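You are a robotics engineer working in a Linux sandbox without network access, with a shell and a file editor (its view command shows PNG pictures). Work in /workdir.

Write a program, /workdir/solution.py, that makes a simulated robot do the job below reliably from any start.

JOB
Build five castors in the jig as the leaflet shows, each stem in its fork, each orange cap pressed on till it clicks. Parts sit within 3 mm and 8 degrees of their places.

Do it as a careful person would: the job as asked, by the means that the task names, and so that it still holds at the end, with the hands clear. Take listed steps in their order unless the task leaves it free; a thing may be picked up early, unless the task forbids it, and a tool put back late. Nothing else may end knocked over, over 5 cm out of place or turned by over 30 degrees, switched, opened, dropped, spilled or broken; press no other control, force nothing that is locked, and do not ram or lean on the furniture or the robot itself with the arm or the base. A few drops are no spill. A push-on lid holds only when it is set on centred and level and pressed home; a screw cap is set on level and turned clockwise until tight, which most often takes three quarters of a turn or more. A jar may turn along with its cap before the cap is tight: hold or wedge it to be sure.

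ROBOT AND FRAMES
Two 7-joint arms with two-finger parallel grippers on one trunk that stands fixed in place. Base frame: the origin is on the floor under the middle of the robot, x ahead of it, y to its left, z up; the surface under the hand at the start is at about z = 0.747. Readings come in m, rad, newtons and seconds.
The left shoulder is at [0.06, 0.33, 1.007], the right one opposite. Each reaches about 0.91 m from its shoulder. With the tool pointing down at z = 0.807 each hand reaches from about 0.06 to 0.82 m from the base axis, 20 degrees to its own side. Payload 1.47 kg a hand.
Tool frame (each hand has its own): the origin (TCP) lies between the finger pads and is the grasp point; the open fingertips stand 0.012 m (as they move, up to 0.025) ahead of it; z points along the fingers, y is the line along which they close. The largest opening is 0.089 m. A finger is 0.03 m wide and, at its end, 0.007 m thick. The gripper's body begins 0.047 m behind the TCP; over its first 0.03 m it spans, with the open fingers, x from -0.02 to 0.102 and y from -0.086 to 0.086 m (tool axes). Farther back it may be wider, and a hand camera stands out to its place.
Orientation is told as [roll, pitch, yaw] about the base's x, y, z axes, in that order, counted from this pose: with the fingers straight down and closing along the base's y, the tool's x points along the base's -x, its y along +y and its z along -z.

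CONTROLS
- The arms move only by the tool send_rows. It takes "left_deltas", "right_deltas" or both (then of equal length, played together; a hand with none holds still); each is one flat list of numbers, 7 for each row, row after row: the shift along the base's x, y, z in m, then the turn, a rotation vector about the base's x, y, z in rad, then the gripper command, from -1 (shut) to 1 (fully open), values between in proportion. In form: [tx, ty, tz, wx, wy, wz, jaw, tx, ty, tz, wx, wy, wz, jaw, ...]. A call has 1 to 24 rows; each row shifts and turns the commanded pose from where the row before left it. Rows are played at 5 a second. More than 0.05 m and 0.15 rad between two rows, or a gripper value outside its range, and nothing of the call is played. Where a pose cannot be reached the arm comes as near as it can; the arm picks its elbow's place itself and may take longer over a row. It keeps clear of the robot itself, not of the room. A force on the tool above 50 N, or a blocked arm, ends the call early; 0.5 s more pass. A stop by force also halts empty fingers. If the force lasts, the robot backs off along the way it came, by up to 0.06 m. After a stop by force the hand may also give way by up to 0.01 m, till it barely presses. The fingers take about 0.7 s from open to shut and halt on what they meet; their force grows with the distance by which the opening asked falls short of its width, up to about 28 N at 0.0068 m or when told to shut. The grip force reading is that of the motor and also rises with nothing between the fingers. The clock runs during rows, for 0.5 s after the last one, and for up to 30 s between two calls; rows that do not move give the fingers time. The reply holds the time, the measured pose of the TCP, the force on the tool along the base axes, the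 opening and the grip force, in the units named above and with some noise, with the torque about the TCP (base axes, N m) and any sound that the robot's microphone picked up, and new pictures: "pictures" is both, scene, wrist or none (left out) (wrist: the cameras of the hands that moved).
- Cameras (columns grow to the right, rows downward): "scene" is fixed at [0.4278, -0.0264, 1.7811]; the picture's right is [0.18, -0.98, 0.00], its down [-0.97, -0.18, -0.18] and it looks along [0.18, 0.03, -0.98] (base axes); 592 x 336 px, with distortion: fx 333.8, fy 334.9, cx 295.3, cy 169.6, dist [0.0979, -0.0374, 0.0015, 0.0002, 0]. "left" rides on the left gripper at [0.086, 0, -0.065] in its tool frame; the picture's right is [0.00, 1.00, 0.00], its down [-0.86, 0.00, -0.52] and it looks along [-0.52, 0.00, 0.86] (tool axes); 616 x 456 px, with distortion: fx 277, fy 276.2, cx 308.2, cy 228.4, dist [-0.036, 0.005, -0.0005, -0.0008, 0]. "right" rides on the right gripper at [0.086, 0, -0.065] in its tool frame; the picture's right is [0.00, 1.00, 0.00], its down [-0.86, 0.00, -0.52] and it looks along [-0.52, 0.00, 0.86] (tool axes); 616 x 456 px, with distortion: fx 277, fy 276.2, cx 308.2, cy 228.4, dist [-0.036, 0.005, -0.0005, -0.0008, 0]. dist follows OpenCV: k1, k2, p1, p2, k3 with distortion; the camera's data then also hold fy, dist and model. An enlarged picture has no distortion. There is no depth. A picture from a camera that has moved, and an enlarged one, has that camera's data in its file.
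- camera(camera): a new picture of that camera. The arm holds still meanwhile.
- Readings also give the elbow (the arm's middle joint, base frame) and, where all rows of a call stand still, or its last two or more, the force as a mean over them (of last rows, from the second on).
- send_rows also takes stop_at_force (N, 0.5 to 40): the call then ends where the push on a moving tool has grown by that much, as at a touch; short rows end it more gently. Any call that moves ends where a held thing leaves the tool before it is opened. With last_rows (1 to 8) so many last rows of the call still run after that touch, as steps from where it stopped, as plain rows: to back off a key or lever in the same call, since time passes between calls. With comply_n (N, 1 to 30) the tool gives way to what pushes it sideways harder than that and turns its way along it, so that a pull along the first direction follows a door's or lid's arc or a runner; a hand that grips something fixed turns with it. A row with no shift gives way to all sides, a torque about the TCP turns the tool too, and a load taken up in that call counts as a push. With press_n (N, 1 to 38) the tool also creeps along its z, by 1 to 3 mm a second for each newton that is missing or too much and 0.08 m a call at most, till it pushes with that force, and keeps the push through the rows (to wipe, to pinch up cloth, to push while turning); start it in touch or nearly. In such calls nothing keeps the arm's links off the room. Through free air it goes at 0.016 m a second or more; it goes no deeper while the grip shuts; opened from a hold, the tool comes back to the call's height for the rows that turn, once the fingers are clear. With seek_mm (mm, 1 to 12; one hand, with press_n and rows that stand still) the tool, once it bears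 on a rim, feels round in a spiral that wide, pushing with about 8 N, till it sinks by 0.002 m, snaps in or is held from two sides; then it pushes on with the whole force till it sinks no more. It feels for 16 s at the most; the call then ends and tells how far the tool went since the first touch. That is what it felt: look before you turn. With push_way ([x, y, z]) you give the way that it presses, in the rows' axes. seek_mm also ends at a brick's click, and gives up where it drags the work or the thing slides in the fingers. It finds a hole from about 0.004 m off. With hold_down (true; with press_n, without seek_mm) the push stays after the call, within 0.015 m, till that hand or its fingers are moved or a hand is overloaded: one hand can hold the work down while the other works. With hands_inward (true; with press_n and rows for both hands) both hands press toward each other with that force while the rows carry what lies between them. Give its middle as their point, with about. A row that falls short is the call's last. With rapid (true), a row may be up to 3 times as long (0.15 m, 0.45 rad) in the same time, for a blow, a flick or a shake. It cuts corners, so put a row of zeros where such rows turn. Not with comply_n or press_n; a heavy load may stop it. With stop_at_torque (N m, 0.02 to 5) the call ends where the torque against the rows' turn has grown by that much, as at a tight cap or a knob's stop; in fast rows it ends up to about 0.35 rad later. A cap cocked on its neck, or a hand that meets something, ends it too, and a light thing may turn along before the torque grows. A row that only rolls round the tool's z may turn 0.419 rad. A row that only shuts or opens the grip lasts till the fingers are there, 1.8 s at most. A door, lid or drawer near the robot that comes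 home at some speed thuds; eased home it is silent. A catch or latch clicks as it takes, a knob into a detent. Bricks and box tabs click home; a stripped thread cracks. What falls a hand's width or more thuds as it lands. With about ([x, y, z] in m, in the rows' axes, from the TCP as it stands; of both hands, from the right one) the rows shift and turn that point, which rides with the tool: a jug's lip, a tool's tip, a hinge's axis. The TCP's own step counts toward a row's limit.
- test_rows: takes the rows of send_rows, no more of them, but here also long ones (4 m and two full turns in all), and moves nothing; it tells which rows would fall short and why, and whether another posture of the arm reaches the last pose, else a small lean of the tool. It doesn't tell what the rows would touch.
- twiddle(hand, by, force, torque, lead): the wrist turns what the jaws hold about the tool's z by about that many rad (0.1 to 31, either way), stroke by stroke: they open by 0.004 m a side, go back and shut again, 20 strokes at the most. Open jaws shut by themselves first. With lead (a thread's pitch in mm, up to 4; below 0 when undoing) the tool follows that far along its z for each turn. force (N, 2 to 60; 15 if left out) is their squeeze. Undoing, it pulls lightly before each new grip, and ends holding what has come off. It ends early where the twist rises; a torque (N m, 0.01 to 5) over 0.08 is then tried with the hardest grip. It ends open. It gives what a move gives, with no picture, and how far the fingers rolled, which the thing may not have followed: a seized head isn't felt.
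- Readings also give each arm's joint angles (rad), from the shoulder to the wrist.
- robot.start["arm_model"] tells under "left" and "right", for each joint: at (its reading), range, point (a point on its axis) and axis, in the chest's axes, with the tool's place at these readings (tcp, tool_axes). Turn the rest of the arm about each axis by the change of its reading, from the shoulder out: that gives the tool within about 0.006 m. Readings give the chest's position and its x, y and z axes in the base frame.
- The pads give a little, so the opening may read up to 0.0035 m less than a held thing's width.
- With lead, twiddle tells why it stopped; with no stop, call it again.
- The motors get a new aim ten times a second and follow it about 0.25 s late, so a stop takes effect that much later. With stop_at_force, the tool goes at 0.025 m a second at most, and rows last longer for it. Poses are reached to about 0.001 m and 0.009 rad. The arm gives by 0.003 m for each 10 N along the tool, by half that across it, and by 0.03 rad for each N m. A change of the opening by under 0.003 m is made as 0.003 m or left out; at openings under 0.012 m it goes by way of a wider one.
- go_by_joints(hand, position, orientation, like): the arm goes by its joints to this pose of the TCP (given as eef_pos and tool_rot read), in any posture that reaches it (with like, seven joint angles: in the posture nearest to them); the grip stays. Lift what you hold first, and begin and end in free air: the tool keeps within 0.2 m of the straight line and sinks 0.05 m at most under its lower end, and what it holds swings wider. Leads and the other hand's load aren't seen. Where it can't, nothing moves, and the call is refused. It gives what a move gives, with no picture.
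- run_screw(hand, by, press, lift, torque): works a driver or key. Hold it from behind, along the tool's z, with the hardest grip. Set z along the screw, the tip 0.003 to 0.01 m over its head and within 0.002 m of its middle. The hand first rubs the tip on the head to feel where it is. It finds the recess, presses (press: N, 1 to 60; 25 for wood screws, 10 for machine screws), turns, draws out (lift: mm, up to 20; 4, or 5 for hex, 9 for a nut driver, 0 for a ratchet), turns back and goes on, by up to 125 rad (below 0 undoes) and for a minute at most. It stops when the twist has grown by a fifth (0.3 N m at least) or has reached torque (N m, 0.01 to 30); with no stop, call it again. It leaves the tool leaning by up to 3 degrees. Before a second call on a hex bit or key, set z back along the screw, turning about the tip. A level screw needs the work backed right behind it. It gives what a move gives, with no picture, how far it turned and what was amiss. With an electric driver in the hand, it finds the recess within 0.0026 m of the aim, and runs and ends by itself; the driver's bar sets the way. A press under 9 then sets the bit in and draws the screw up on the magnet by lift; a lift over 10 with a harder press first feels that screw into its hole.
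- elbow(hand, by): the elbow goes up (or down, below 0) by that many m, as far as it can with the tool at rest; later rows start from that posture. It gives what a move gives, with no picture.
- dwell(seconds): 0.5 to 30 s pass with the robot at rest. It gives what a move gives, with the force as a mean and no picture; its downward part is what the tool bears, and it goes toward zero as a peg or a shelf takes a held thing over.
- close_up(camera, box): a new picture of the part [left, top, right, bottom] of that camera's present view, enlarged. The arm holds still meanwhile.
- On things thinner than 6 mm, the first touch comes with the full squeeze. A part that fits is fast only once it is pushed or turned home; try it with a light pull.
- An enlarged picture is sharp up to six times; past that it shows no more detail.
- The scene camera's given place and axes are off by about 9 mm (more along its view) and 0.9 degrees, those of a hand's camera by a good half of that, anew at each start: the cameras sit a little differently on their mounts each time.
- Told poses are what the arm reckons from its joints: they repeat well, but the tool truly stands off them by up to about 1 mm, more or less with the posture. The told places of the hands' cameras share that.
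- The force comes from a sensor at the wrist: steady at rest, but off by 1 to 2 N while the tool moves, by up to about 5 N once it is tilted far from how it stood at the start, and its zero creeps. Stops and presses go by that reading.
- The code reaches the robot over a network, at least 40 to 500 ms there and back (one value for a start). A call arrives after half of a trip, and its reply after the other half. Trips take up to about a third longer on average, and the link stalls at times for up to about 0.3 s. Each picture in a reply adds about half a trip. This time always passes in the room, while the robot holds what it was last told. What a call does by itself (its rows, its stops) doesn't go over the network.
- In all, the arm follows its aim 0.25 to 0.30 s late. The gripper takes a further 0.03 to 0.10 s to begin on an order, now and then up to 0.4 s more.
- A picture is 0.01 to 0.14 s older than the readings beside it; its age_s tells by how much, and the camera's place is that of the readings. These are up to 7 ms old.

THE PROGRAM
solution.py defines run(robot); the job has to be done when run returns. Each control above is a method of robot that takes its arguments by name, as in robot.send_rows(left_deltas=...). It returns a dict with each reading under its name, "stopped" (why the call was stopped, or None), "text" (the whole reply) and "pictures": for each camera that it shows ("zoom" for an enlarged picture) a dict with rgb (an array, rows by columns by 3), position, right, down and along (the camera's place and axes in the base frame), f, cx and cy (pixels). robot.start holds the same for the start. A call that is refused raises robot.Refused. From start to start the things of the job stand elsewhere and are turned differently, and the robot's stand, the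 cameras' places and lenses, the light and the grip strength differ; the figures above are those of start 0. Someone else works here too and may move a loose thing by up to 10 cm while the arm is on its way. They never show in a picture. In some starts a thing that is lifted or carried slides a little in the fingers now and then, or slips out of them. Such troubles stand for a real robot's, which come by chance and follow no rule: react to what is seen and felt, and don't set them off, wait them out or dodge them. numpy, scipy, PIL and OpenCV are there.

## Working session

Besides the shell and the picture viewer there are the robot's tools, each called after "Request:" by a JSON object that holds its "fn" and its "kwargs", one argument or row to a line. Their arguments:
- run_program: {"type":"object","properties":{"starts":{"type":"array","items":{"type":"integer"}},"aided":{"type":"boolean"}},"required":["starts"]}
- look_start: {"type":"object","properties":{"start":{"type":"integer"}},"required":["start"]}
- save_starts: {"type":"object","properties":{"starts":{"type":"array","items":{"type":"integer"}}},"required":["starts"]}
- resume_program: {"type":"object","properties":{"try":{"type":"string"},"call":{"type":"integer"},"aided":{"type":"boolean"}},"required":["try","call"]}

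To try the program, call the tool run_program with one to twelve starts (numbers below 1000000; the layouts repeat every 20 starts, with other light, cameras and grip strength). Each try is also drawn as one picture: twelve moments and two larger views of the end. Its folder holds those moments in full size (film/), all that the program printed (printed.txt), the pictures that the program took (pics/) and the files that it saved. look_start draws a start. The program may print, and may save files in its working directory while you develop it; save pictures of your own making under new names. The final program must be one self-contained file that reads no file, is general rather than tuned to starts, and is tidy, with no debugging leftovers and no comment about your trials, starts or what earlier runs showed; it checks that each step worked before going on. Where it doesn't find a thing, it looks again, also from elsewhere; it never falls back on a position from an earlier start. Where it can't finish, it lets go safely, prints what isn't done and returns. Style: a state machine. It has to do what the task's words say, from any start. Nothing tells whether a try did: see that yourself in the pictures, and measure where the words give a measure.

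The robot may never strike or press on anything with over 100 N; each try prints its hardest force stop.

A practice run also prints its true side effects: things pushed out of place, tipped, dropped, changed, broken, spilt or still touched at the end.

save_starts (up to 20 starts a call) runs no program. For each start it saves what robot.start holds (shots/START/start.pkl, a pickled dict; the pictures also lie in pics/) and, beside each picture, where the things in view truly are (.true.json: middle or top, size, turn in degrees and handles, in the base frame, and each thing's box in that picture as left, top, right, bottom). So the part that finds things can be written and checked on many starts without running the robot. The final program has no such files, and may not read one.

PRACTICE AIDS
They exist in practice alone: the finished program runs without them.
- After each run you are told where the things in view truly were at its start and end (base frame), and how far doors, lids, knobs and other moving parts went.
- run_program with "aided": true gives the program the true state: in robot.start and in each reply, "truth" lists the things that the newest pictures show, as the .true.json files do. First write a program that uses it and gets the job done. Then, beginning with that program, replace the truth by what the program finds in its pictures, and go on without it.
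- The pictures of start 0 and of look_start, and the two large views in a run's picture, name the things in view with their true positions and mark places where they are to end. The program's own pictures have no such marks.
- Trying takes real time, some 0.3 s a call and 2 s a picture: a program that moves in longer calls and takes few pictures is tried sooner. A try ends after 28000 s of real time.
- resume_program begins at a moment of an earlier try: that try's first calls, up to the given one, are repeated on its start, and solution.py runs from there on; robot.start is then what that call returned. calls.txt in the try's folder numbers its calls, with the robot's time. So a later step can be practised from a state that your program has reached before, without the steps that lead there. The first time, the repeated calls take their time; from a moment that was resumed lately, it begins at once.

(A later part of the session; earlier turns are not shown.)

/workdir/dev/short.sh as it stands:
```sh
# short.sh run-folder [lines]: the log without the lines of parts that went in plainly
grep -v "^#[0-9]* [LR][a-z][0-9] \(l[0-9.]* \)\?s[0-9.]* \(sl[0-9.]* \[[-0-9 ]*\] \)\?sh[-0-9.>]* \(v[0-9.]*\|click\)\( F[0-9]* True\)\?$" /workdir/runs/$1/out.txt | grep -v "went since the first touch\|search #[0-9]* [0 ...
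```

```bash
cd /workdir; ls; ls dev | head -100; wc -l dev/p?_*.py; cat runs/036_start101/out.txt | wc -l; sh dev/short.sh 036_start101 200
```

```text
dev
pics
runs
shots
solution.py
start0
base.py
both.sh
brief.sh
build.sh
cal006.pkl
calls.py
cam.py
cases.py
e1.py
e10.py
e11.py
e12.py
e13.py
e2.py
e3.py
e4.py
e5.py
e6.py
e7.py
e8.py
e9.py
final_old6.py
harness.py
jobat.py
kin.py
logio.py
m1.py
m2.py
m3.py
m4.py
m5.py
m6.py
m7.py
mkcases.py
mkset.py
mont.py
old1
old2
old3
old4
old5
old6
old7
old8
p1_geometry.py
p2_vision.py
p3_find.py
p4_arm.py
p5_plan.py
p6_job.py
raw.py
rb2.py
rb3.py
rbuild.py
short.sh
show.py
sub.py
sum.sh
t1.py
t10.py
t11.py
t12.py
t13.py
t14.py
t15.py
t16.py
t17.py
t18.py
t19.py
t2.py
t20.py
t21.py
t22.py
t23.py
t24.py
t25.py
t26.py
t27.py
t28.py
t29.py
t3.py
t30.py
t31.py
t32.py
t33.py
t34.py
t35.py
t36.py
t37.py
t38.py
t39.py
t4.py
t40.py
t41.py
t42.py
t43.py
t44.py
t45.py
t46.py
t47.py
  336 dev/p1_geometry.py
  220 dev/p2_vision.py
  295 dev/p3_find.py
  175 dev/p4_arm.py
  156 dev/p5_plan.py
  578 dev/p6_job.py
 1760 total
83
drops at {1, 18, 15}
jig ('r', [547.3, -20.1, 753.0]) ('l', [546.8, -19.9, 752.4]) 5555
DROP axle wheel #77 [607 -46 879]
axle wheel: it slipped out of the fingers
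  search #80 3555 [605 -72] [635 112] [495 112] [610 -62]
  inspect #89 [605 -72] a[610 -73 777] t116 s0.84 | axle wh[627 -78 768] t117 
   #96 Ra2 l2.07 w50 s0.87 t118 z21.4 hand over #126 CARRY
#96 Ra2 l2.07 w50 s0.87 t118 z21.4 sh-0.9 v0.78
plain wheel: it is not between the fingers
   #371 Lp1 s0.88 grip failed #377
  inspect #387 [662 250] p[587 218 756] t0 s0.82 |  
DROP cap #474 [506 -18 852]
cap: it slipped out of the fingers
  search #477 0004 [502 -64] [505 -20]
  inspect #486 [502 -64] c[503 -65 758] t0 s0.75 |  
cap: it is not between the fingers
   #491 Rc2 s0.32 t0 z4.0 grip failed #498
  inspect #508 [503 -65] c[503 -65 758] t0 s0.74 |  
cap: something is in the way
   #513 Rc2 w22 r0.2 s0.35 t0 z4.0 grip failed #514
  inspect #524 [503 -65] c[503 -65 758] t0 s0.75 |  
cap: something is in the way
   #529 Rc2 l0.28 w22 r0.7 s0.74 t0 z4.0 grip failed #530
  inspect #540 [503 -65] c[503 -65 758] t0 s0.77 |  
   #584 t1264.4 stopped in row 2 (right hand): the force on the tool passed its limit at 62 N (the readings are from after the stop)
   #585 t1265.4 stopped in row 2 (right hand): the force on the tool passed its limit at 79 N (the readings are from after the stop)
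   #586 t1266.5 stopped in row 2 (right hand): the force on the tool passed its limit at 62 N (the readings are from after the stop)
   #587 t1267.5 stopped in row 2 (right hand): the force on the tool passed its limit at 82 N (the readings are from after the stop)
   #588 t1268.5 stopped in row 2 (right hand): the force on the tool passed its limit at 66 N (the readings are from after the stop)
   #589 t1269.6 stopped in row 2 (right hand): the force on the tool passed its limit at 83 N (the readings are from after the stop)
   #590 t1270.6 stopped in row 2 (right hand): the force on the tool passed its limit at 82 N (the readings are from after the stop)
   #591 t1271.6 stopped in row 2 (right hand): the force on the tool passed its limit at 69 N (the readings are from after the stop)
   #592 t1272.7 stopped in row 2 (right hand): the force on the tool passed its limit at 65 N (the readings are from after the stop)
   #593 t1273.8 stopped in row 2 (right hand): the force on the tool passed its limit at 84 N (the readings are from after the stop)
   #594 t1274.8 stopped in row 2 (right hand): the force on the tool passed its limit at 80 N (the readings are from after the stop)
   #595 t1275.9 stopped in row 2 (right hand): the force on the tool passed its limit at 63 N (the readings are from after the stop)
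   #596 t1276.9 stopped in row 2 (right hand): the force on the tool passed its limit at 83 N (the readings are from after the stop)
   #597 t1277.9 stopped in row 2 (right hand): the force on the tool passed its limit at 69 N (the readings are from after the stop)
   #598 t1279.0 stopped in row 2 (right hand): the force on the tool passed its limit at 67 N (the readings are from after the stop)
cap: laid down, to be taken anew
  inspect #614 [377  20] c[378  19 746] t0 s0.81 |  
#620 Lc0 s0.62 t0 z-8.0 sh4.7>1.1 v1.00 F20 True
DROP cap #688 [525 -40 852]
cap: it slipped out of the fingers
  search #691 0001 [531 -72] [505 -20]
  inspect #700 [531 -72] c[531 -73 758] t179 s0.81 |  
cap: something is in the way
   #705 Rc1 l3.14 w22 r0.4 s0.00 t179 z3.5 grip failed #706
  inspect #716 [531 -73] c[531 -73 758] t180 s0.81 |  
   #748 Rc3 l2.98 w22 r0.4 s0.00 t180 z3.5 hand over #774 PUT_DOWN
cap: laid down, to be taken anew
  inspect #790 [379  19] c[375  11 746] t180 s1.00 |  
   #821 t1910.7 heard: thud
   #796 Lc3 l3.14 w22 s1.00 t179 z-8.5 hand over #825 CARRY
cap: it slipped out of the fingers
  search #829 0000 [449 -22]
  inspect #838 [449 -22] c[449 -22 751] t82 s0.93 |  
   #843 Rc3 l1.07 w22 s0.96 t77 z-2.7 hand over #852 PUT_DOWN
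cap: laid down, to be taken anew
  inspect #868 [376  21] c[376  25 746] t0 s0.78 |  
#874 Lc3 s0.66 t0 z-8.0 sl0.84 [ 0 -1  0  0  2  0] sh6.2>6.2>1.8 v1.00 F20 True
review 0.60/1.8 0.64/0.5 0.68/1.0 0.67/1.4 0.57/0.7
END t2127 [4, 4, 4, 4, 4] 14
```

```bash
cd /workdir; cat dev/p4_arm.py dev/p6_job.py
```

```text
# ---------------------------------------------------------------------------
# The arms
# ---------------------------------------------------------------------------

FULL_OPENING = 0.0888
CAMERA = np.array([0.086, 0, -0.064])
STILL = np.zeros(6)
MOST_ROWS = 24


def angles_of(tool):
    """The tool's roll, pitch and yaw, as the robot tells them."""
    yaw = math.atan2(-tool.R[1, 0], -tool.R[0, 0])
    rest = turn(-UP * yaw) @ tool.R @ TOOL_DOWN
    return np.array([math.atan2(-rest[1, 2], rest[1, 1]), math.atan2(-rest[2, 0], rest[0, 0]), yaw])


def axes_of(angles):
    return Rotation.from_euler('xyz', angles).as_matrix() @ TOOL_DOWN


def facing_roll(tool):
    """The angle of the last joint with which a hand points at the other one in this pose."""
    return wrap(-math.atan2(tool.R[2, 0], tool.R[0, 0]) - 0.9)


class Arm:
    """One arm with its gripper and its camera."""

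    def __init__(self, robot, hand):
        self.robot, self.hand = robot, hand
        self.side = 1 if hand == 'left' else -1
        chest = Pose(np.array(robot.start['chest position']), np.array(robot.start['chest axes']).T)
        self.shoulder = chest(robot.start['arm_model'][hand]['point'][0])
        self.mount = np.zeros(6)  # how the camera sits off its told place
        self.jig = None           # where this arm finds the jig
        self.opening = FULL_OPENING
        self.clicked = False
        self.read(robot.start)

    def read(self, reply):
        self.tool = Pose(np.array(reply[self.hand + '_eef_pos']), axes_of(reply[self.hand + '_tool_rot']))
        self.gap = reply[self.hand + '_finger_gap']
        self.joints = reply[self.hand + '_joint angles']
        self.stopped = reply['stopped']
        self.clicked |= any(word in str(reply.get('heard')) for word in ('snap', 'click'))

    def bearing(self, point):
        return math.atan2(point[1] - self.shoulder[1], point[0] - self.shoulder[0])

    def roll(self, tool):
        """How far the wrist is turned from its stop, at which the camera faces the shoulder."""
        return (angles_of(tool)[2] - self.bearing(tool.p)) % (2 * math.pi)

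    def stretch(self, tool):
        """The distance from the shoulder to the wrist."""
        flange = tool.p - 0.2466 * tool.R[:, 2] - self.shoulder
        along = flange @ tool.R[:, 2]
        return math.hypot(math.sqrt(flange @ flange - along ** 2) - 0.076, along)

    def reaches(self, tool):
        return 0.25 < self.stretch(tool) < 0.641 and 0.25 < self.roll(tool) < 2 * math.pi - 0.25

    def drawn_in(self, tool):
        """The pose, moved toward the shoulder if it would stretch the arm."""
        for _ in range(4):
            tool = tool.moved(shift(heading(self.bearing(tool.p)), min(0.63 - self.stretch(tool), 0)))
        return tool

    @property
    def wrist_flipped(self):
        return abs(self.joints[4]) > 1.8 and self.joints[5] < 0

    def is_at(self, target, slack=1):
        off = self.tool.twist_to(target) / slack
        return np.linalg.norm(off[:3]) < 0.005 and np.linalg.norm(off[3:]) < 0.05

    def send(self, rows, **options):
        jaw = 2 * self.opening / FULL_OPENING - 1
        for first in range(0, len(rows), MOST_ROWS):
            deltas = [float(value) for row in rows[first:first + MOST_ROWS] for value in (*row, jaw)]
            self.read(self.robot.send_rows(**{self.hand + '_deltas': deltas}, pictures='none', **options))
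            if self.stopped:
                return False
        return True

    def move(self, *targets, step=0.04, settle=0, **options):
        """Goes through the poses in straight lines and tells whether it got to the last one."""
        rows = []
        for start, target in zip([self.tool, *targets], targets):
            twist = start.twist_to(target)
            count = math.ceil(max(np.linalg.norm(twist[:3]) / step, np.linalg.norm(twist[3:]) / 0.13, 1))
            rows += [twist / count] * count
        return self.send(rows + [STILL] * settle, **options) and self.is_at(targets[-1])

    def sweep(self, start, target):
        """Poses from start to target on the way round that keeps the wrist off its stop."""
        roll = math.pi + self.side * self.joints[6]
        roll += wrap(self.roll(start) - roll)
        yaw = self.roll(target) + self.bearing(target.p) - roll - self.bearing(start.p)
        rest = start.moved(spin(UP, yaw)).twist_to(target)
        shares = np.linspace(0, 1, 2 + int(abs(yaw) / 0.65))[1:-1]
        between = [self.drawn_in(start.moved(spin(UP, share * yaw)).moved(share * rest)) for share in shares]
        return [start, *between, target]

    def go_by_joints(self, tool, like):
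        try:
            self.read(self.robot.go_by_joints(hand=self.hand, position=tool.p.tolist(),
                                              orientation=angles_of(tool).tolist(), like=like))
        except self.robot.Refused:
            return False
        return self.is_at(tool)

    def take_posture(self, tool):
        """Goes to a pose in free air with the elbow up and the wrist clear of its stops."""
        like = [-self.side * self.bearing(tool.p), 0.2, 0, 1.9, 0, 1.2, self.side * (self.roll(tool) - math.pi)]
        return self.go_by_joints(tool, like) or self.swing_to(tool)

    def face_other_hand(self, tool):
        like = [0.2, 0.1, 0, 2.5, 1.6, 1.3, facing_roll(tool)]
        beside = self.upright(tool.p + [0, self.side * 0.12, 0.03], like[6])
        return self.go_by_joints(tool, like) or (self.swing_to(beside) and self.move(tool, settle=2))

    def swing_to(self, tool):
        """Brings the fingers down, however they point, and sweeps to the pose."""
        return self.move(*self.sweep(self.upright(self.tool.p, self.joints[6]), tool), settle=2)

    def set_fingers(self, opening):
        self.opening = opening
        return self.send([STILL])

    def shut_on(self, grip):
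        """Shuts the fingers step by step, as they could wedge on a slanting face."""
        for opening in np.arange(self.opening - 0.004, grip.width - 0.002, -0.004):
            if not self.set_fingers(opening):
                return False
        return self.set_fingers(0) and self.holds(grip)

    def holds(self, grip):
        return abs(self.gap - grip.width) < 0.0035

    def look(self):
        return View(self.robot.camera(camera=self.hand)['pictures'][self.hand], self.tool, self.gap, self.mount)

    def look_between_fingers(self):
        picture = self.robot.close_up(camera=self.hand, box=[168, 180, 448, 387])['pictures']['zoom']
        return View(picture, self.tool, self.gap, self.mount)

    def viewpoint(self, point, roll, lean, way):
        """The pose in which the camera has the point in the open, above the fingers."""
        yaw = self.bearing(point) + roll
        axes, slant = tool_axes(yaw, lean), 0.38 + lean
        camera = point + way * (math.cos(slant) * UP - math.sin(slant) * heading(yaw))
        return Pose(camera - axes @ CAMERA, axes)

    def viewpoints(self, point, way, count):
        """Poses within reach that show the point from above and then from sides far apart."""
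        options = [self.viewpoint(point, roll, lean, way)
                   for lean in (-0.25, 0, 0.2, 0.35, 0.5) for roll in (1.6, 1.0, 0.4, 2.4, 3.2, 4.0, 5.0, 5.8)]
        options = [tool for tool in options if self.reaches(tool)] or options[-6:-5]
        chosen = options[:1]
        while len(chosen) < count:
            chosen.append(max(options, key=lambda tool: min(
                distance(tool(CAMERA), other(CAMERA)) for other in chosen) - 0.4 * max(slope(tool), 0.25)))
        return chosen[:1] + sorted(chosen[1:], key=self.roll)

    def upright(self, point, last_joint):
        """The pose at the point with the fingers down and the last joint at about this angle."""
        return Pose(point, tool_axes(self.bearing(point) + math.pi + self.side * np.clip(last_joint, -2.6, 2.6), 0))

    def resting_pose(self):
        bearing = self.side * 0.35
        return Pose(self.shoulder + 0.48 * heading(bearing) - 0.03 * UP, tool_axes(bearing + 0.6, 0))


# ---------------------------------------------------------------------------
# The job
# ---------------------------------------------------------------------------

CALIBRATION_VIEWS = ((0.7, 0, 0.26), (0.7, 0.4, 0.21), (0.9, 0, 0.17), (2.1, 0.35, 0.22), (2.1, -0.3, 0.22),
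                     (3.5, 0, 0.2))
# Places in the jig's frame; those that come in pairs are given for the left.
BOARD_HALVES = np.array([(0.02, 0.22, 0), (0.2, 0.22, 0)])
SEARCH_SPOTS = [np.array([x, y, 0]) for x in (-0.16, 0.02, 0.2) for y in (-0.22, 0, 0.22)]
FREE_SPOTS = [np.array([-0.17, y, 0]) for y in (0.04, -0.04, -0.12, 0.12)]
MEETING_POINT = np.array([-0.13, 0.02, 0.17])
STATION = np.array([0.31, 0.35])

SAFE_HEIGHT = 0.073
TOUCH = 5
MOST_SETBACKS = 25


class State(Enum):
    PREPARE = auto()
    CALIBRATE = auto()
    CHOOSE = auto()
    SEARCH = auto()
    INSPECT = auto()
    DRAG = auto()
    APPROACH = auto()
    GRIP = auto()
    HAND_OVER = auto()
    PUT_DOWN = auto()
    CARRY = auto()
    INSERT = auto()
    RELEASE = auto()
    PRESS = auto()
    REVIEW = auto()
    FINISH = auto()
    DONE = auto()


class Job:
    """The state machine: each state is a method that returns the next state."""

    def __init__(self, robot):
        self.robot = robot
        self.arms = [Arm(robot, 'right'), Arm(robot, 'left')]
        self.jig = None
        self.built = [0] * len(RINGS)  # how many parts each castor has
        self.loose = []                # the parts that are known to lie about
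        self.pegs = []                 # the poses of the holders on which the bodies come
        self.snags = []                # points at which the fingers met something unforeseen
        self.unsearched = []           # places to look over when a part is missing
        self.suspects = []             # spots to look at closely then
        self.cleared = []              # spots where that showed nothing
        self.silent = []               # castors whose cap was pressed without a click
        self.setbacks = 0
        self.part = self.seat = self.hold = None  # the part in work, its castor and the grip on it
        self.held = None               # its pose in the tool's frame
        self.first_sight = None        # the same, as the camera showed it when it was taken
        self.attempts = 0
        self.place = None              # the pose of the tool that sets it in
        self.path = None               # the poses of the tool that draw it into the open

    def run(self):
        state = State.PREPARE
        while state is not State.DONE:
            state = getattr(self, state.name.lower())()

    # What is known

    @property
    def wanted(self):
        return LEAFLET[min(self.built)]

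    @property
    def open_seats(self):
        return [seat for seat, count in enumerate(self.built) if count == min(self.built)]

    @property
    def level(self):
        return self.arm.jig.p[2] + BOARDS

    def seated(self, seat, kind):
        return Part(kind, self.arm.jig @ Pose.level(RINGS[seat] + UP * kind.seated))

    def stack(self, seat):
        return [self.seated(seat, kind) for kind in LEAFLET[:self.built[seat]]]

    def parts(self, but=None):
        seated = [part for seat in range(len(RINGS)) for part in self.stack(seat)]
        return [part for part in self.loose + seated if part is not but]

    def figures(self):
        """The shapes and poses of all that is known to stand on the table."""
        forks = [(FORK_SHAPE, self.arm.jig @ Pose.level(ring)) for ring in RINGS]
        return [part.figure for part in self.parts()] + forks + [(PEG_SHAPE, peg) for peg in self.pegs]

    def obstacles(self, part):
        rings = [self.arm.jig(RING_SHAPE[0].points + ring) for ring in RINGS]
        things = [pose(points_of(shape)) for shape, pose in self.figures()
                  if (shape, pose) != part.figure]
        return np.vstack(rings + things + self.snags)

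    def note(self, part):
        self.loose = [old for old in self.loose if np.linalg.norm(old.pose.p - part.pose.p) > 0.018] + [part]

    def note_snag(self, tool):
        gap = self.arm.opening
        self.snags += [tool([0, side * (gap / 2 + 0.004), fingertip(gap) - 0.002]) for side in (-1, 1)]

    def forget(self, part):
        self.loose = [other for other in self.loose if other is not part]

    def arms_near(self, part):
        return sorted(self.arms, key=lambda arm: distance(arm.shoulder, part.pose.p))

    def on_jig(self, point):
        return distance(self.jig(RINGS), point).min() < 0.07

    def seat_of(self, part):
        """The castor in which a part sits as it should, if any."""
        for seat in self.open_seats:
            goal = self.seated(seat, part.kind).pose
            turned = 0 if part.kind.round else abs(wrap(part.pose.yaw - goal.yaw))
            height, tilt = (0.005, 0.6) if part.kind is CAP else (0.003, 0.07)
            if (distance(part.pose.p, goal.p) < 0.003 and abs(part.pose.p[2] - goal.p[2]) < height
                    and part.pose.tilt < tilt and turned < 0.07):
                return seat
        return None

    def plan_search(self, point):
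        places = [point] + sorted((self.jig(spot) for spot in SEARCH_SPOTS), key=lambda spot: distance(spot, point))
        self.unsearched = [(place, way, least) for way, least in ((0.24, 0.11), (0.19, 0.06)) for place in places]
        self.suspects, self.cleared = [], []

    def setback(self, what, point, look_closely=False):
        """Gives up the part in work for now; it is to be found anew about the point."""
        print(f'{self.part.kind.name}: {what}')
        self.setbacks += 1
        self.forget(self.part)
        self.held = None
        self.plan_search(point)
        if look_closely:
            self.suspects.append(point)
        return State.CHOOSE

    def lost(self):
        self.arm.set_fingers(self.hold.opening)
        return self.setback('it slipped out of the fingers', self.arm.tool.p)

    def completed(self):
        kind = self.wanted
        self.built[self.seat] += 1
        if min(self.built) > LEAFLET.index(kind):
            fellows = [part.pose.p for part in self.loose if LEAFLET.index(part.kind) == min(self.built)]
            self.plan_search(np.mean(fellows or [self.jig.p], 0))
        return State.CHOOSE

    # Moving about

    def lowest(self, tool):
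        """The height of the lowest point of the gripper and of what it holds."""
        points = gripper_points(0.02 if self.held is None else self.hold.width, 2)
        if self.held is not None:
            points = np.vstack([points, Part(self.part.kind, self.held).points])
        return tool(points)[:, 2].min()

    def above(self, tool):
        """The pose over this one in which the gripper, and what it holds, clears all parts."""
        safe = max([self.jig.p[2] + SAFE_HEIGHT] + [part.points[:, 2].max() + 0.012 for part in self.loose])
< truncated lines 347-470 >
...RINGS[seat])[1]) for arm in arms}
        for arm in arms:
            for seat in seats[arm]:
                placing = partial(placing_effort, arm, self.seated(seat, kind), obstacles)
                yield arm, seat, best_grip(arm, part, kind.grips, obstacles, placing)
        for arm in arms:
            grips = kind.grips + kind.rescue_grips
            yield arm, seats[arm][0], best_grip(arm, part, grips, obstacles, partial(rescue_effort, kind))
        for arm in arms:
            yield arm, seats[arm][0], best_grip(arm, part, tight_grips(part), obstacles, lambda grip: 0)

    def plan_drag(self, part):
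        """Settles on an arm and a path to draw the part to where it can be gripped, if there are any."""
        for arm in self.arms_near(part):
            self.part, self.path = part, best_drag(arm, part, self.obstacles(part))
            if self.path:
                self.use(arm)
                return True
        return False

    def search(self):
        point, way, least = self.unsearched.pop(0)
        view = self.survey(point, way)
        screens = [(shape, pose) for shape, pose in self.figures() if self.wanted is not CAP or shape is CAP_SHAPE]
        spots = blobs(view, self.wanted, point, 0.16, self.level, screens, least)
        spots = [spot for spot in spots if np.all(np.abs(self.jig.inverse()(spot)[:2]) < STATION)]
        spots += [ring for ring in self.jig(RINGS[self.open_seats]) if distance(ring, point) < 0.05]
        known = [part.pose.p for part in self.loose if part.kind is self.wanted]
        self.suspects = [spot for spot in spots if all(distance(spot, other) > 0.02 for other in known + self.cleared)]
        return State.CHOOSE

    def inspect(self):
        """Looks at a spot from four sides for the missing part, however it may lie."""
        kind, spot = self.wanted, self.suspects.pop(0)
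        self.cleared.append(spot)
        views, arm = self.look_at(spot, 0.2, 4), self.arm
        others = self.parts()
        found = locate(views, kind, spot, arm.jig, others)
        found += [settle(views, kind, self.seated(seat, kind).pose, arm.jig, others)
                  for seat in self.open_seats if distance(self.jig(RINGS[seat]), spot) < 0.05]
        found = [part for part in found
                 if part.likely and all(np.linalg.norm(other.pose.p - part.pose.p) > 0.009 for other in others)]
        if found:
            self.part = max(found, key=lambda part: part.support)
            self.seat = self.seat_of(self.part)
            if self.seat is not None:
                return State.PRESS if kind is CAP else self.completed()
            self.note(self.part)
        return State.CHOOSE

    def drag(self):
        """Sets the shut fingertips lightly on the part and draws it into the open."""
        arm, (start, end) = self.arm, self.path
        arm.set_fingers(0)
        if self.travel(start):
            arm.move(start.raised(0.01), step=0.005, stop_at_force=TOUCH)
            arm.move(start.raised(-0.012), step=0.002, stop_at_force=3)
        if not -0.008 < arm.tool.p[2] - start.p[2] < 0.003:
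            self.note_snag(arm.tool)
            return self.setback('the fingertips did not meet it', self.part.pose.p, look_closely=True)
        way = start.twist_to(end)
        arm.move(arm.tool.moved(way), step=0.002, press_n=4, push_way=[0, 0, -1], stop_at_force=10)
        self.snags = []
        return self.setback('drawn into the open, to be taken there', self.part.pose.p + way[:3], look_closely=True)

    def approach(self):
        """Hovers over the part and takes its exact pose from two pictures."""
        arm, part = self.arm, self.part
        arm.opening = self.hold.opening
        hover = self.above(part.pose @ self.hold.tool)
        aside = max((hover.stepped(y=way) for way in (-0.05, 0.05)),
                    key=lambda tool: (arm.reaches(tool), -distance(tool.p, arm.tool.p)))
        views = []
        for tool in (arm.drawn_in(aside), hover):
            arrived = self.travel(tool)
            views.append(arm.look())
        if not arrived:
            self.note_snag(part.pose @ self.hold.tool)
            return self.setback('the hand did not get there', part.pose.p)
        seen = examine(views, part, arm.jig, self.parts(but=part))
        if seen.likely:
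            part.pose = seen.pose
        elif not (part.kind is CAP and self.on_jig(part.pose.p)):  # where the castors may well hide it
            return self.setback('it is not where it was', part.pose.p, look_closely=seen.support > 0.4)
        if taking_effort(arm, part, self.hold, self.obstacles(part)) < math.inf:
            return State.GRIP
        self.setbacks += 1
        return State.GRIP if self.plan(part) and self.arm is arm else State.CHOOSE

    def grip(self):
        arm, part = self.arm, self.part
        pick = part.pose @ self.hold.tool
        near = pick.stepped(z=-0.02)
        arm.opening = self.hold.opening
        if not arm.is_at(self.above(pick)):
            self.travel(near)
        arm.move(self.above(near), near, pick, step=0.005, stop_at_force=TOUCH)
        if np.linalg.norm(arm.tool.p - pick.p) > (0.0025 if part.kind is CAP else 0.004):
            self.note_snag(arm.tool)
            return self.setback('something is in the way', part.pose.p, look_closely=True)
        if not arm.shut_on(self.hold):
            arm.set_fingers(self.hold.opening)
            self.note_snag(arm.tool)
            return self.setback('it is not between the fingers', part.pose.p, look_closely=True)
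        self.forget(part)
        self.snags = []
        self.note_hold(part.pose)
        arm.move(arm.tool.raised(0.02), step=0.01)
        return State.CARRY if self.hold in part.kind.grips else State.HAND_OVER

    def note_hold(self, pose):
        """Notes how the fingers have taken the part, which lay at the pose before they shut."""
        kind, view = self.part.kind, self.arm.look_between_fingers()
        ways = [shift(pose.R[:, 0], 0.002), shift(pose.R[:, 1], 0.002)] + swivel(kind, pose, 0.1)
        self.held = view.tool.inverse() @ fit([view], kind.shape, pose, ways, widths=(10, 6, 4, 3)).pose
        self.first_sight = track(view, kind, self.held)
        self.attempts = 0

    def hand_over(self):
        """Turns a part the right way up by passing it to the other hand."""
        giver, kind = self.arm, self.part.kind
        taker = self.arms[giver is self.arms[0]]
        grips = taking_over(kind, self.held, self.hold.width) if self.hold.slant > FALLS_RIGHT else []
        point, pose = self.jig(MEETING_POINT), None
        options = meetings(giver, self.held, grips, point)
        if not options:
            return State.PUT_DOWN
        self.travel(giver.upright(point + [0, giver.side * 0.05, 0], facing_roll(options[0][1] @ self.held.inverse())))
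        taker.set_fingers(grips[0].opening)
        for grip, offered in options[:6]:
            if (giver.holds(self.hold) and giver.face_other_hand(offered @ self.held.inverse())
                    and taker.face_other_hand((offered @ grip.tool).stepped(x=-0.05, z=-0.06))):
                pose = self.take(taker, grip)
                break
        if not (giver.holds(self.hold) or pose):
            taker.take_posture(taker.resting_pose())
            return self.lost()
        leaver, keeper = (giver, taker) if pose else (taker, giver)
        leaver.set_fingers(self.hold.opening if pose else grip.opening)
        leaver.move(leaver.tool.stepped(z=-0.08), step=0.02)
        leaver.take_posture(leaver.resting_pose())
        if pose:
            self.arm, self.hold = taker, grip
            self.note_hold(pose)
        keeper.take_posture(keeper.upright(point + [0, keeper.side * 0.05, 0], keeper.joints[6]))
        return State.CARRY if pose else State.PUT_DOWN

    def take(self, taker, grip):
        """Grips the part that the other hand holds out, and gives its pose if that worked."""
        kind, pose = self.part.kind, self.arm.tool @ self.held
        views = [taker.look()]
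        taker.move((pose @ grip.tool).stepped(z=-0.04), step=0.02, settle=2)
        views.append(taker.look())
        seen = fit(views, kind.shape, pose, any_way(kind, pose, 0.002, 0.002 if kind is CAP else 0.05))
        pose = seen.pose if seen.support > 0.5 else pose
        taker.move((pose @ grip.tool).stepped(z=-0.03), step=0.01, settle=1)
        taker.move(pose @ grip.tool, step=0.003, stop_at_force=3)
        for _ in range(3):
            if taker.shut_on(grip):
                return pose
            if taker.gap < grip.width:
                break
            taker.set_fingers(grip.opening)
            taker.move(taker.tool.stepped(z=-0.0012), settle=1)
        return None

    def put_down(self):
        """Lays the part on the free table, as upright as the hand can hold it, to take it anew."""
        arm, opening, obstacles = self.arm, self.hold.opening + 0.01, self.obstacles(self.part)
        spots = [self.jig(spot * [1, -arm.side, 1]) for spot in FREE_SPOTS]
        axes = righting(self.part.kind, self.held, self.hold.width)
        for spot in sorted(spots, key=lambda spot: -min(distance(obstacles, spot).min(), 0.09)):
            tools = [Pose.level(spot, yaw) @ Pose(-axes @ self.held.p, axes) for yaw in ALL_YAWS]
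            tool = min((tool.raised(self.level - self.lowest(tool)) for tool in tools),
                       key=lambda tool: effort(arm, tool, opening, obstacles) - 3 * min(arm.stretch(tool), 0.58))
            if not arm.holds(self.hold) or self.travel(tool) or arm.is_at(self.above(tool), slack=4):
                break
        if arm.holds(self.hold):
            arm.move(arm.tool.raised(self.level - 0.02 - self.lowest(arm.tool)), step=0.005, stop_at_force=3)
        if not arm.holds(self.hold):
            return self.lost()
        arm.move(arm.tool.raised(0.002))
        arm.set_fingers(opening)
        spot = (arm.tool @ self.held).p
        arm.move(arm.tool.stepped(z=-0.04), step=0.01)
        return self.setback('laid down, to be taken anew', spot, look_closely=True)

    def carry(self):
        """Brings the part over its castor, and sees how it sits in the fingers and where the ring is."""
        arm, kind = self.arm, self.part.kind
        goal = self.seated(self.seat, kind)
        cost, tool = best_placing(arm, goal, self.held, self.hold.opening, self.obstacles(self.part))
        arrived = arm.holds(self.hold) and cost < math.inf and self.attempts < 2 and self.travel(tool)
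        if not arm.holds(self.hold):
            return self.lost()
        if not arrived:
            return State.PUT_DOWN
        self.attempts += 1
        view, before = arm.look_between_fingers(), self.first_sight
        now = track(view, kind, before.pose)
        if now.support < 0.8 * before.support:
            anew = track(view, kind, before.pose, search=True)
            now = anew if anew.support > now.support + 0.08 else now
        corners = [view.project(view.tool(part.points)) for part in (before, now)]
        if np.linalg.norm(corners[0] - corners[1], axis=1).mean() > 3:
            self.held, self.first_sight = now.pose @ before.pose.inverse() @ self.held, now
        carried = arm.tool @ self.held
        screens = [(kind.shape, carried)] + [part.figure for part in self.stack(self.seat)]
        ring = fit([arm.look()], RING_SHAPE, goal.pose.raised(-kind.seated), on_plane(0.0005), screens).pose
        yaw = carried.yaw if kind.round else ring.yaw
        self.place = Pose.level(ring.p + UP * kind.seated, yaw) @ self.held.inverse()
        return State.INSERT

    def insert(self):
        """Lowers the part till it bears, and feels for the way on if that comes too early."""
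        arm, kind, place = self.arm, self.part.kind, self.place
        entry = place.raised(kind.travel + 0.004)
        over = place.raised(max(arm.tool.p[2], entry.p[2]) - place.p[2])
        arm.clicked = False
        if arm.move(over, entry, step=0.005, settle=1, stop_at_force=TOUCH):
            arm.move(entry, place.raised(-0.006), step=0.0025, stop_at_force=TOUCH)
        for slack, feeling in ((0.002, {'comply_n': 1}), (0.003, {'comply_n': 1}), (0.0035, {'seek_mm': 2})):
            stuck = slack < arm.tool.p[2] - place.p[2] < kind.travel + 0.003
            if stuck and arm.holds(self.hold) and not (kind is CAP and arm.clicked):
                arm.send([STILL] * 3, press_n=7, push_way=[0, 0, -1], **feeling)
        if not arm.holds(self.hold):
            return self.lost()
        if -0.005 < arm.tool.p[2] - place.p[2] < 0.004:
            return State.RELEASE
        arm.move(self.above(arm.tool), step=0.01)
        return State.CARRY

    def release(self):
        arm, kind = self.arm, self.part.kind
        arm.set_fingers(self.hold.opening)
        self.held = None
        self.travel(arm.tool)
        if kind is CAP and arm.clicked:
            return self.completed()
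        goal = self.seated(self.seat, kind).pose
        if not settle([arm.look()], kind, goal, arm.jig, self.parts()).likely:
            return self.setback('it does not seem to sit right', goal.p, look_closely=True)
        return State.PRESS if kind is CAP else self.completed()

    def press(self):
        """Presses the cap home with the shut fingertips, harder each time, till it clicks."""
        arm = self.arm
        goal = self.seated(self.seat, CAP).pose
        top = Pose(goal.p + UP * (0.005 + fingertip(0)), tool_axes(arm.bearing(goal.p) + arm.roll(arm.tool), 0))
        arm.clicked = False
        self.travel(top)
        arm.set_fingers(0)
        arm.move(top.raised(0.005), step=0.005, stop_at_force=TOUCH)
        for force, step in ((20, 0.0015), (30, 0.0015), (40, 0.002)):
            arm.send([shift(-UP, step)] * MOST_ROWS, stop_at_force=force)
            if arm.clicked:
                return self.completed()
        if self.seat in self.silent:
            print(f'Not done: the cap of castor {self.seat + 1} is on, but has not clicked')
            return self.completed()
        self.silent.append(self.seat)
        return self.setback('it has not clicked', goal.p, look_closely=True)

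    def review(self):
        """Looks whether all the castors still stand upright in their rings."""
        views = self.look_at(self.jig.p, 0.28, 2)
        for seat in range(len(RINGS)):
            goal = self.seated(seat, CAP).pose
            seen = refit(views, CAP, goal, 0.003)
            if not seen.likely or distance(seen.pose.p, goal.p) > 0.004:
                print(f'Not done: castor {seat + 1} does not stand right in the jig')
        return State.FINISH

    def finish(self):
        if self.jig:
            self.travel(self.arm.resting_pose())
        for seat, count in enumerate(self.built):
            if count < len(LEAFLET):
                print(f'Not done: castor {seat + 1} lacks its', ', '.join(kind.name for kind in LEAFLET[count:]))
        return State.DONE


def run(robot):
    Job(robot).run()
```

```bash
cd /workdir; sed -n 165,300p dev/p6_job.py; cat dev/p5_plan.py
```

```text
        if self.held is not None:
            points = np.vstack([points, Part(self.part.kind, self.held).points])
        return tool(points)[:, 2].min()

    def above(self, tool):
        """The pose over this one in which the gripper, and what it holds, clears all parts."""
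        safe = max([self.jig.p[2] + SAFE_HEIGHT] + [part.points[:, 2].max() + 0.012 for part in self.loose])
        return tool.raised(max(safe - self.lowest(tool), 0))

    def rise(self):
        """Lifts the tool clear. That may take several moves, as after a push the arm aims deeper than it stands."""
        for _ in range(8):
            if not self.arm.is_at(self.above(self.arm.tool)):
                self.arm.move(self.above(self.arm.tool))

    def travel(self, target):
        """Goes to the pose over the target; from a bad posture, by way of the resting pose."""
        arm = self.arm

        def go():
            return arm.move(*arm.sweep(self.above(arm.tool), self.above(target)), settle=2)

        self.rise()
        if not arm.wrist_flipped:
            arrived = go()
            if arm.stopped or (arrived and not arm.wrist_flipped):
                return arrived
        arm.move(self.above(arm.tool).raised(0.07))
        arm.take_posture(arm.resting_pose())
        return go()

    def use(self, arm):
        if arm is not self.arm:
            self.travel(self.arm.resting_pose())
            self.arm = arm

    def look_at(self, point, way, count):
        """Pictures of a point, taken by the hand on its side."""
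        side = point[1] - self.jig.p[1]
        if abs(side) > 0.1:
            self.use(self.arms[int(side > 0)])
        self.arm.opening = FULL_OPENING
        views = []
        for tool in self.arm.viewpoints(np.r_[point[:2], self.jig.p[2]], way, count):
            self.travel(tool)
            views.append(self.arm.look())
        return views

    def survey(self, point, way):
        """Notes the parts that stand on the boards about a point."""
        view, = self.look_at(point, way, 1)
        for part in find_parts(view, point, 0.14, self.level):
            fellows = [other.pose.p for other in self.parts() if other.kind is part.kind]
            expected = len(fellows) < len(RINGS) or distance(fellows, part.pose.p).min() < 0.018
            if expected and abs(headroom(self.arm.jig, part.pose.p) - part.kind.rest) < 0.002:
                self.note(part)
        return view

    # The states

    def prepare(self):
        for arm in self.arms:
            arm.take_posture(arm.resting_pose())
        middle = np.array([0.55, 0, 0.75])
        self.jig = find_jig(View(self.robot.camera(camera='scene')['pictures']['scene']), middle, 0.3, [0.75])
        for aside in (0, -0.2, 0.2):
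            if self.jig is None:
                point = middle + [0, aside, 0]
                self.arm.take_posture(self.arm.viewpoint(point, 0.7, 0, 0.35))
                self.jig = find_jig(self.arm.look(), point, 0.2, [0.75])
        return State.CALIBRATE if self.jig else State.FINISH

    def calibrate(self):
        """Finds out how a hand's camera sits, and where the jig stands for that arm."""
        arm = next(arm for arm in self.arms if arm.jig is None)
        self.use(arm)
        views = []
        for roll, lean, way in CALIBRATION_VIEWS:
            self.travel(arm.viewpoint(self.jig.p, roll + 0.3 * self.setbacks, lean, way))
            views.append(arm.look())
            if len(views) == 1:
                heights = self.jig.p[2] + np.arange(-0.03, 0.031, 0.01)
                self.jig = find_jig(views[0], self.jig.p, 0.06, heights) or self.jig
        mount, jig, share = calibrate(views, self.jig)
        if share < 0.5:
            self.setbacks += 1
            return State.CALIBRATE if self.setbacks < 4 else State.FINISH
        arm.mount, arm.jig, self.jig = mount, jig, jig
        for half in jig(BOARD_HALVES * [1, arm.side, 1]):
            self.survey(half, 0.23)
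        self.pegs = [part.pose for part in self.loose if part.kind is BODY]
        self.plan_search(jig.p)
        return State.CHOOSE if all(arm.jig for arm in self.arms) else State.CALIBRATE

    def choose(self):
        if min(self.built) == len(LEAFLET):
            return State.REVIEW
        if self.setbacks > MOST_SETBACKS:
            return State.FINISH
        parts = [part for part in self.loose if part.kind is self.wanted]
        search = State.INSPECT if self.suspects else State.SEARCH if self.unsearched else State.FINISH
        if len(parts) < len(self.open_seats) and search is not State.FINISH:
            return search
        parts.sort(key=lambda part: (not self.on_jig(part.pose.p), part.pose.p[0]))
        if any(self.plan(part) for part in parts):
            return State.APPROACH
        for part in parts:
            if all(distance(part.pose.p, spot) > 0.02 for spot in self.cleared):
                self.forget(part)
                self.suspects.insert(0, part.pose.p)
                return State.INSPECT
        if any(self.plan_drag(part) for part in parts):
            return State.DRAG
        if self.snags:
            self.snags = []
            return State.CHOOSE
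        return search

    def plan(self, part):
        """Settles on an arm, a castor and a grip for the part, if there are any."""
        for arm, seat, grip in self.ways_to_take(part):
            if grip:
                self.part, self.seat, self.hold = part, seat, grip
                self.use(arm)
                return True
        return False

    def ways_to_take(self, part):
        """First those that lead straight into a castor, then those that turn the part over or only free it."""
        kind, obstacles, arms = part.kind, self.obstacles(part), self.arms_near(part)
        seats = {arm: sorted(self.open_seats, key=lambda seat: arm.side * self.jig(RINGS[seat])[1]) for arm in arms}
        for arm in arms:
            for seat in seats[arm]:
                placing = partial(placing_effort, arm, self.seated(seat, kind), obstacles)
                yield arm, seat, best_grip(arm, part, kind.grips, obstacles, placing)
        for arm in arms:


# ---------------------------------------------------------------------------
# Choosing grips
# ---------------------------------------------------------------------------

MOST_SLOPE = 0.7    # of the tool
FALLS_RIGHT = 1.85  # the largest slant of a grip from which a part can be laid down right


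def ranked(options):
    """Of choices given as (cost, choice), those that are possible, the best first."""
    return [choice for cost, choice in sorted(options, key=lambda option: option[0]) if cost < math.inf]


def clearance(points, gap):
    """The least distance between the gripper and points in the tool's frame; below zero if they overlap."""
    columns, least = np.ascontiguousarray(points.T), 1.0
    for low, high in gripper_boxes(gap)[..., None]:
        beyond = np.maximum(low - columns, columns - high)
        least = (np.linalg.norm(np.maximum(beyond, 0), axis=0) + np.minimum(beyond.max(0), 0)).min(initial=least)
    return least


def effort(arm, tool, gap, obstacles, least_room=ROOM):
    """How awkward a pose is for the arm; infinite if it is out of reach or too tight."""
    if slope(tool) > MOST_SLOPE or not (arm.reaches(tool) and arm.reaches(tool.raised(0.08))):
        return math.inf
    if headroom(arm.jig, tool(gripper_points(gap)), 0.002).min() < 0:
        return math.inf
    near = obstacles[distance(obstacles, tool.stepped(z=-0.05).p) < 0.13]
    room = clearance(tool.inverse()(np.vstack([near, near - 0.012 * UP])), gap)
    if room < least_room:
        return math.inf
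    return slope(tool) + 0.1 * abs(arm.roll(tool) - 0.5) + 100 * max(0.008 - room, 0) + 800 * max(ROOM - room, 0)


def taking_effort(arm, part, grip, obstacles):
    return effort(arm, part.pose @ grip.tool, grip.opening, obstacles, grip.least_room) + grip.risk


def best_placing(arm, goal, held, gap, obstacles):
    """The easiest pose of the tool that brings a held part to its goal, with its effort."""
    tools = [goal.pose @ Pose.level(ORIGIN, yaw) @ held.inverse() for yaw in (ALL_YAWS if goal.kind.round else [0])]
    return min(((effort(arm, tool, gap, obstacles), tool) for tool in tools), key=lambda pair: pair[0])


def placing_effort(arm, goal, obstacles, grip):
    return best_placing(arm, goal, grip.tool.inverse(), grip.opening, obstacles)[0]


def best_grip(arm, part, grips, obstacles, sequel):
    """The grip that takes the least effort, the sequel's included."""
    picks = [(taking_effort(arm, part, grip, obstacles), grip) for grip in grips]
    least, best = math.inf, None
    for cost, grip in sorted(picks, key=lambda pair: pair[0]):
        if cost < least:
            cost += sequel(grip)
            if cost < least:
                least, best = cost, grip
    return best


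def tight_grips(part):
    """Ways to take a part out of a narrow place: all its grips, altered as far as they still bite."""
    grips = [grip for grip in part.kind.grips + part.kind.rescue_grips if slope(part.pose @ grip.tool) < MOST_SLOPE]
    grips = [grip.altered(aside * MM, back * MM, slack=0.007, least_room=-0.002)
             for grip in grips for aside in (0, 4, -4, 8, -8, 14, -14, 21, -21) for back in (0, 2.5, 7, 12)]
    return [grip for grip in grips if part.kind.bites(grip)]


def slides(jig, part, way, obstacles):
    """Whether a part can slide this way without meeting a thing or a step."""
    path = np.linspace(0, way, 12)[:, None]
    low = obstacles[obstacles[:, 2] < part.points[:, 2].max()]
    room = distance(low, part.pose.p + path).min(1, initial=distance(part.points, part.pose.p).max())
    return room.min() > room[0] - 0.002 and np.ptp(headroom(jig, part.points + path, -0.002).min(1)) < 0.002


def ways_into_the_open(arm, part, obstacles):
    """The shifts that bring a part to where it can be gripped, the best first."""
    grips, options = (part.kind.grips + part.kind.rescue_grips)[::5], []
    for length in (0.012, 0.02, 0.03, 0.05, 0.1):
        for way in (length * heading(yaw) for yaw in ALL_YAWS[::3]):
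            if slides(arm.jig, part, way, obstacles):
                moved = Part(part.kind, part.pose.moved(shift(way, 1)))
                options.append((min(taking_effort(arm, moved, grip, obstacles) for grip in grips) + 9 * length, way))
    return ranked(options)


def best_drag(arm, part, obstacles):
    """The poses between which the shut fingertips, bearing on a part's top, draw it into the open."""
    top = np.r_[part.pose.p[:2], part.points[:, 2].max()]
    tools = ranked((effort(arm, touch.tool, 0, obstacles) + np.linalg.norm(off), touch.tool)
                   for off in [ORIGIN, *COMPASS] for touch in grips_from_end(top + 0.005 * off, 0, 0, 0, aside=0.013))
    for way in ways_into_the_open(arm, part, obstacles) if tools else []:
        for start in tools[:200]:
            path = [start.moved(shift(way, share)) for share in (0.25, 0.5, 0.75, 1)]
            if all(effort(arm, tool, 0, obstacles) < math.inf for tool in path):
                return start, path[-1]
    return None


def taking_over(kind, held, gap):
    """The grips with which the other hand can best take a held part by its proper end."""
    giver = held.inverse()(gripper_points(gap))
    for back in (0, 0.0032):
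        grips = [grip.altered(back=back) for grip in kind.grips if grip.slant < 0.01 and not grip.risk]
        rooms = [min(clearance(grip.tool.inverse()(giver), grip.opening),
                     clearance((held @ grip.tool)(gripper_points(grip.opening)), gap)) for grip in grips]
        if max(rooms) > (0.0005 if kind is CAP else 0.004):
            return [grip for grip, room in zip(grips, rooms) if room > 0.95 * max(rooms)]
    return []


def meeting(giver, held, grip, point):
    """The part's pose at which two hands that hold it both point as far down as they can."""
    ways = [held.inverse().R[:, 2], grip.tool.R[:, 2]]
    half = angle_between(*ways) / 2
    inward = np.array([0, -giver.side * math.sin(half), 0])
    wanted = [inward - UP * math.cos(half), -inward - UP * math.cos(half)]
    square = np.cross(*ways) if half < 1.55 else grip.tool.R[:, 1]
    axes = Rotation.align_vectors([*wanted, [giver.side, 0, 0]], [*ways, square / np.linalg.norm(square)])[0]
    return Pose(point, axes.as_matrix())


def meetings(giver, held, grips, point):
    """Grips for the other hand, each with a pose of the part at which neither wrist is near its stop."""
    options = []
    for roll in (0, 0.4, -0.4, 0.8, -0.8, 1.2, -1.2):
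        for grip in grips:
            pose = meeting(giver, held, grip, point).moved(spin([0, 1, 0], roll))
            strain = max(abs(facing_roll(pose @ tool)) for tool in (held.inverse(), grip.tool))
            if strain < 2.55:
                options.append((strain + 2 * abs(roll), (grip, pose)))
    return ranked(options)


def righting(kind, held, gap):
    """Axes of the tool that hold a part upright enough to fall right, or else flat on its back."""
    axle = TOOL_DOWN @ held.R[:, 2]
    plumb = UP if angle_between(axle, UP) < FALLS_RIGHT else -UP
    pivot = np.cross(axle, plumb)
    for angle in np.linspace(min(angle_between(axle, plumb), MOST_SLOPE - 0.01), 0, 6):
        tool = Pose(ORIGIN, turn(angle * pivot / (np.linalg.norm(pivot) + 1e-9)) @ TOOL_DOWN)
        if Part(kind, tool @ held).points[:, 2].min() < tool(gripper_points(gap))[:, 2].min() + 0.005:
            break
    return tool.R


def rescue_effort(kind, grip):
    """How hard it is to get a part upright that is held in this grip."""
    held = grip.tool.inverse()
    if grip.slant > FALLS_RIGHT and taking_over(kind, held, grip.width):
        return 2.0
    return 3 * Pose(ORIGIN, righting(kind, held, grip.width) @ held.R).tilt
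```

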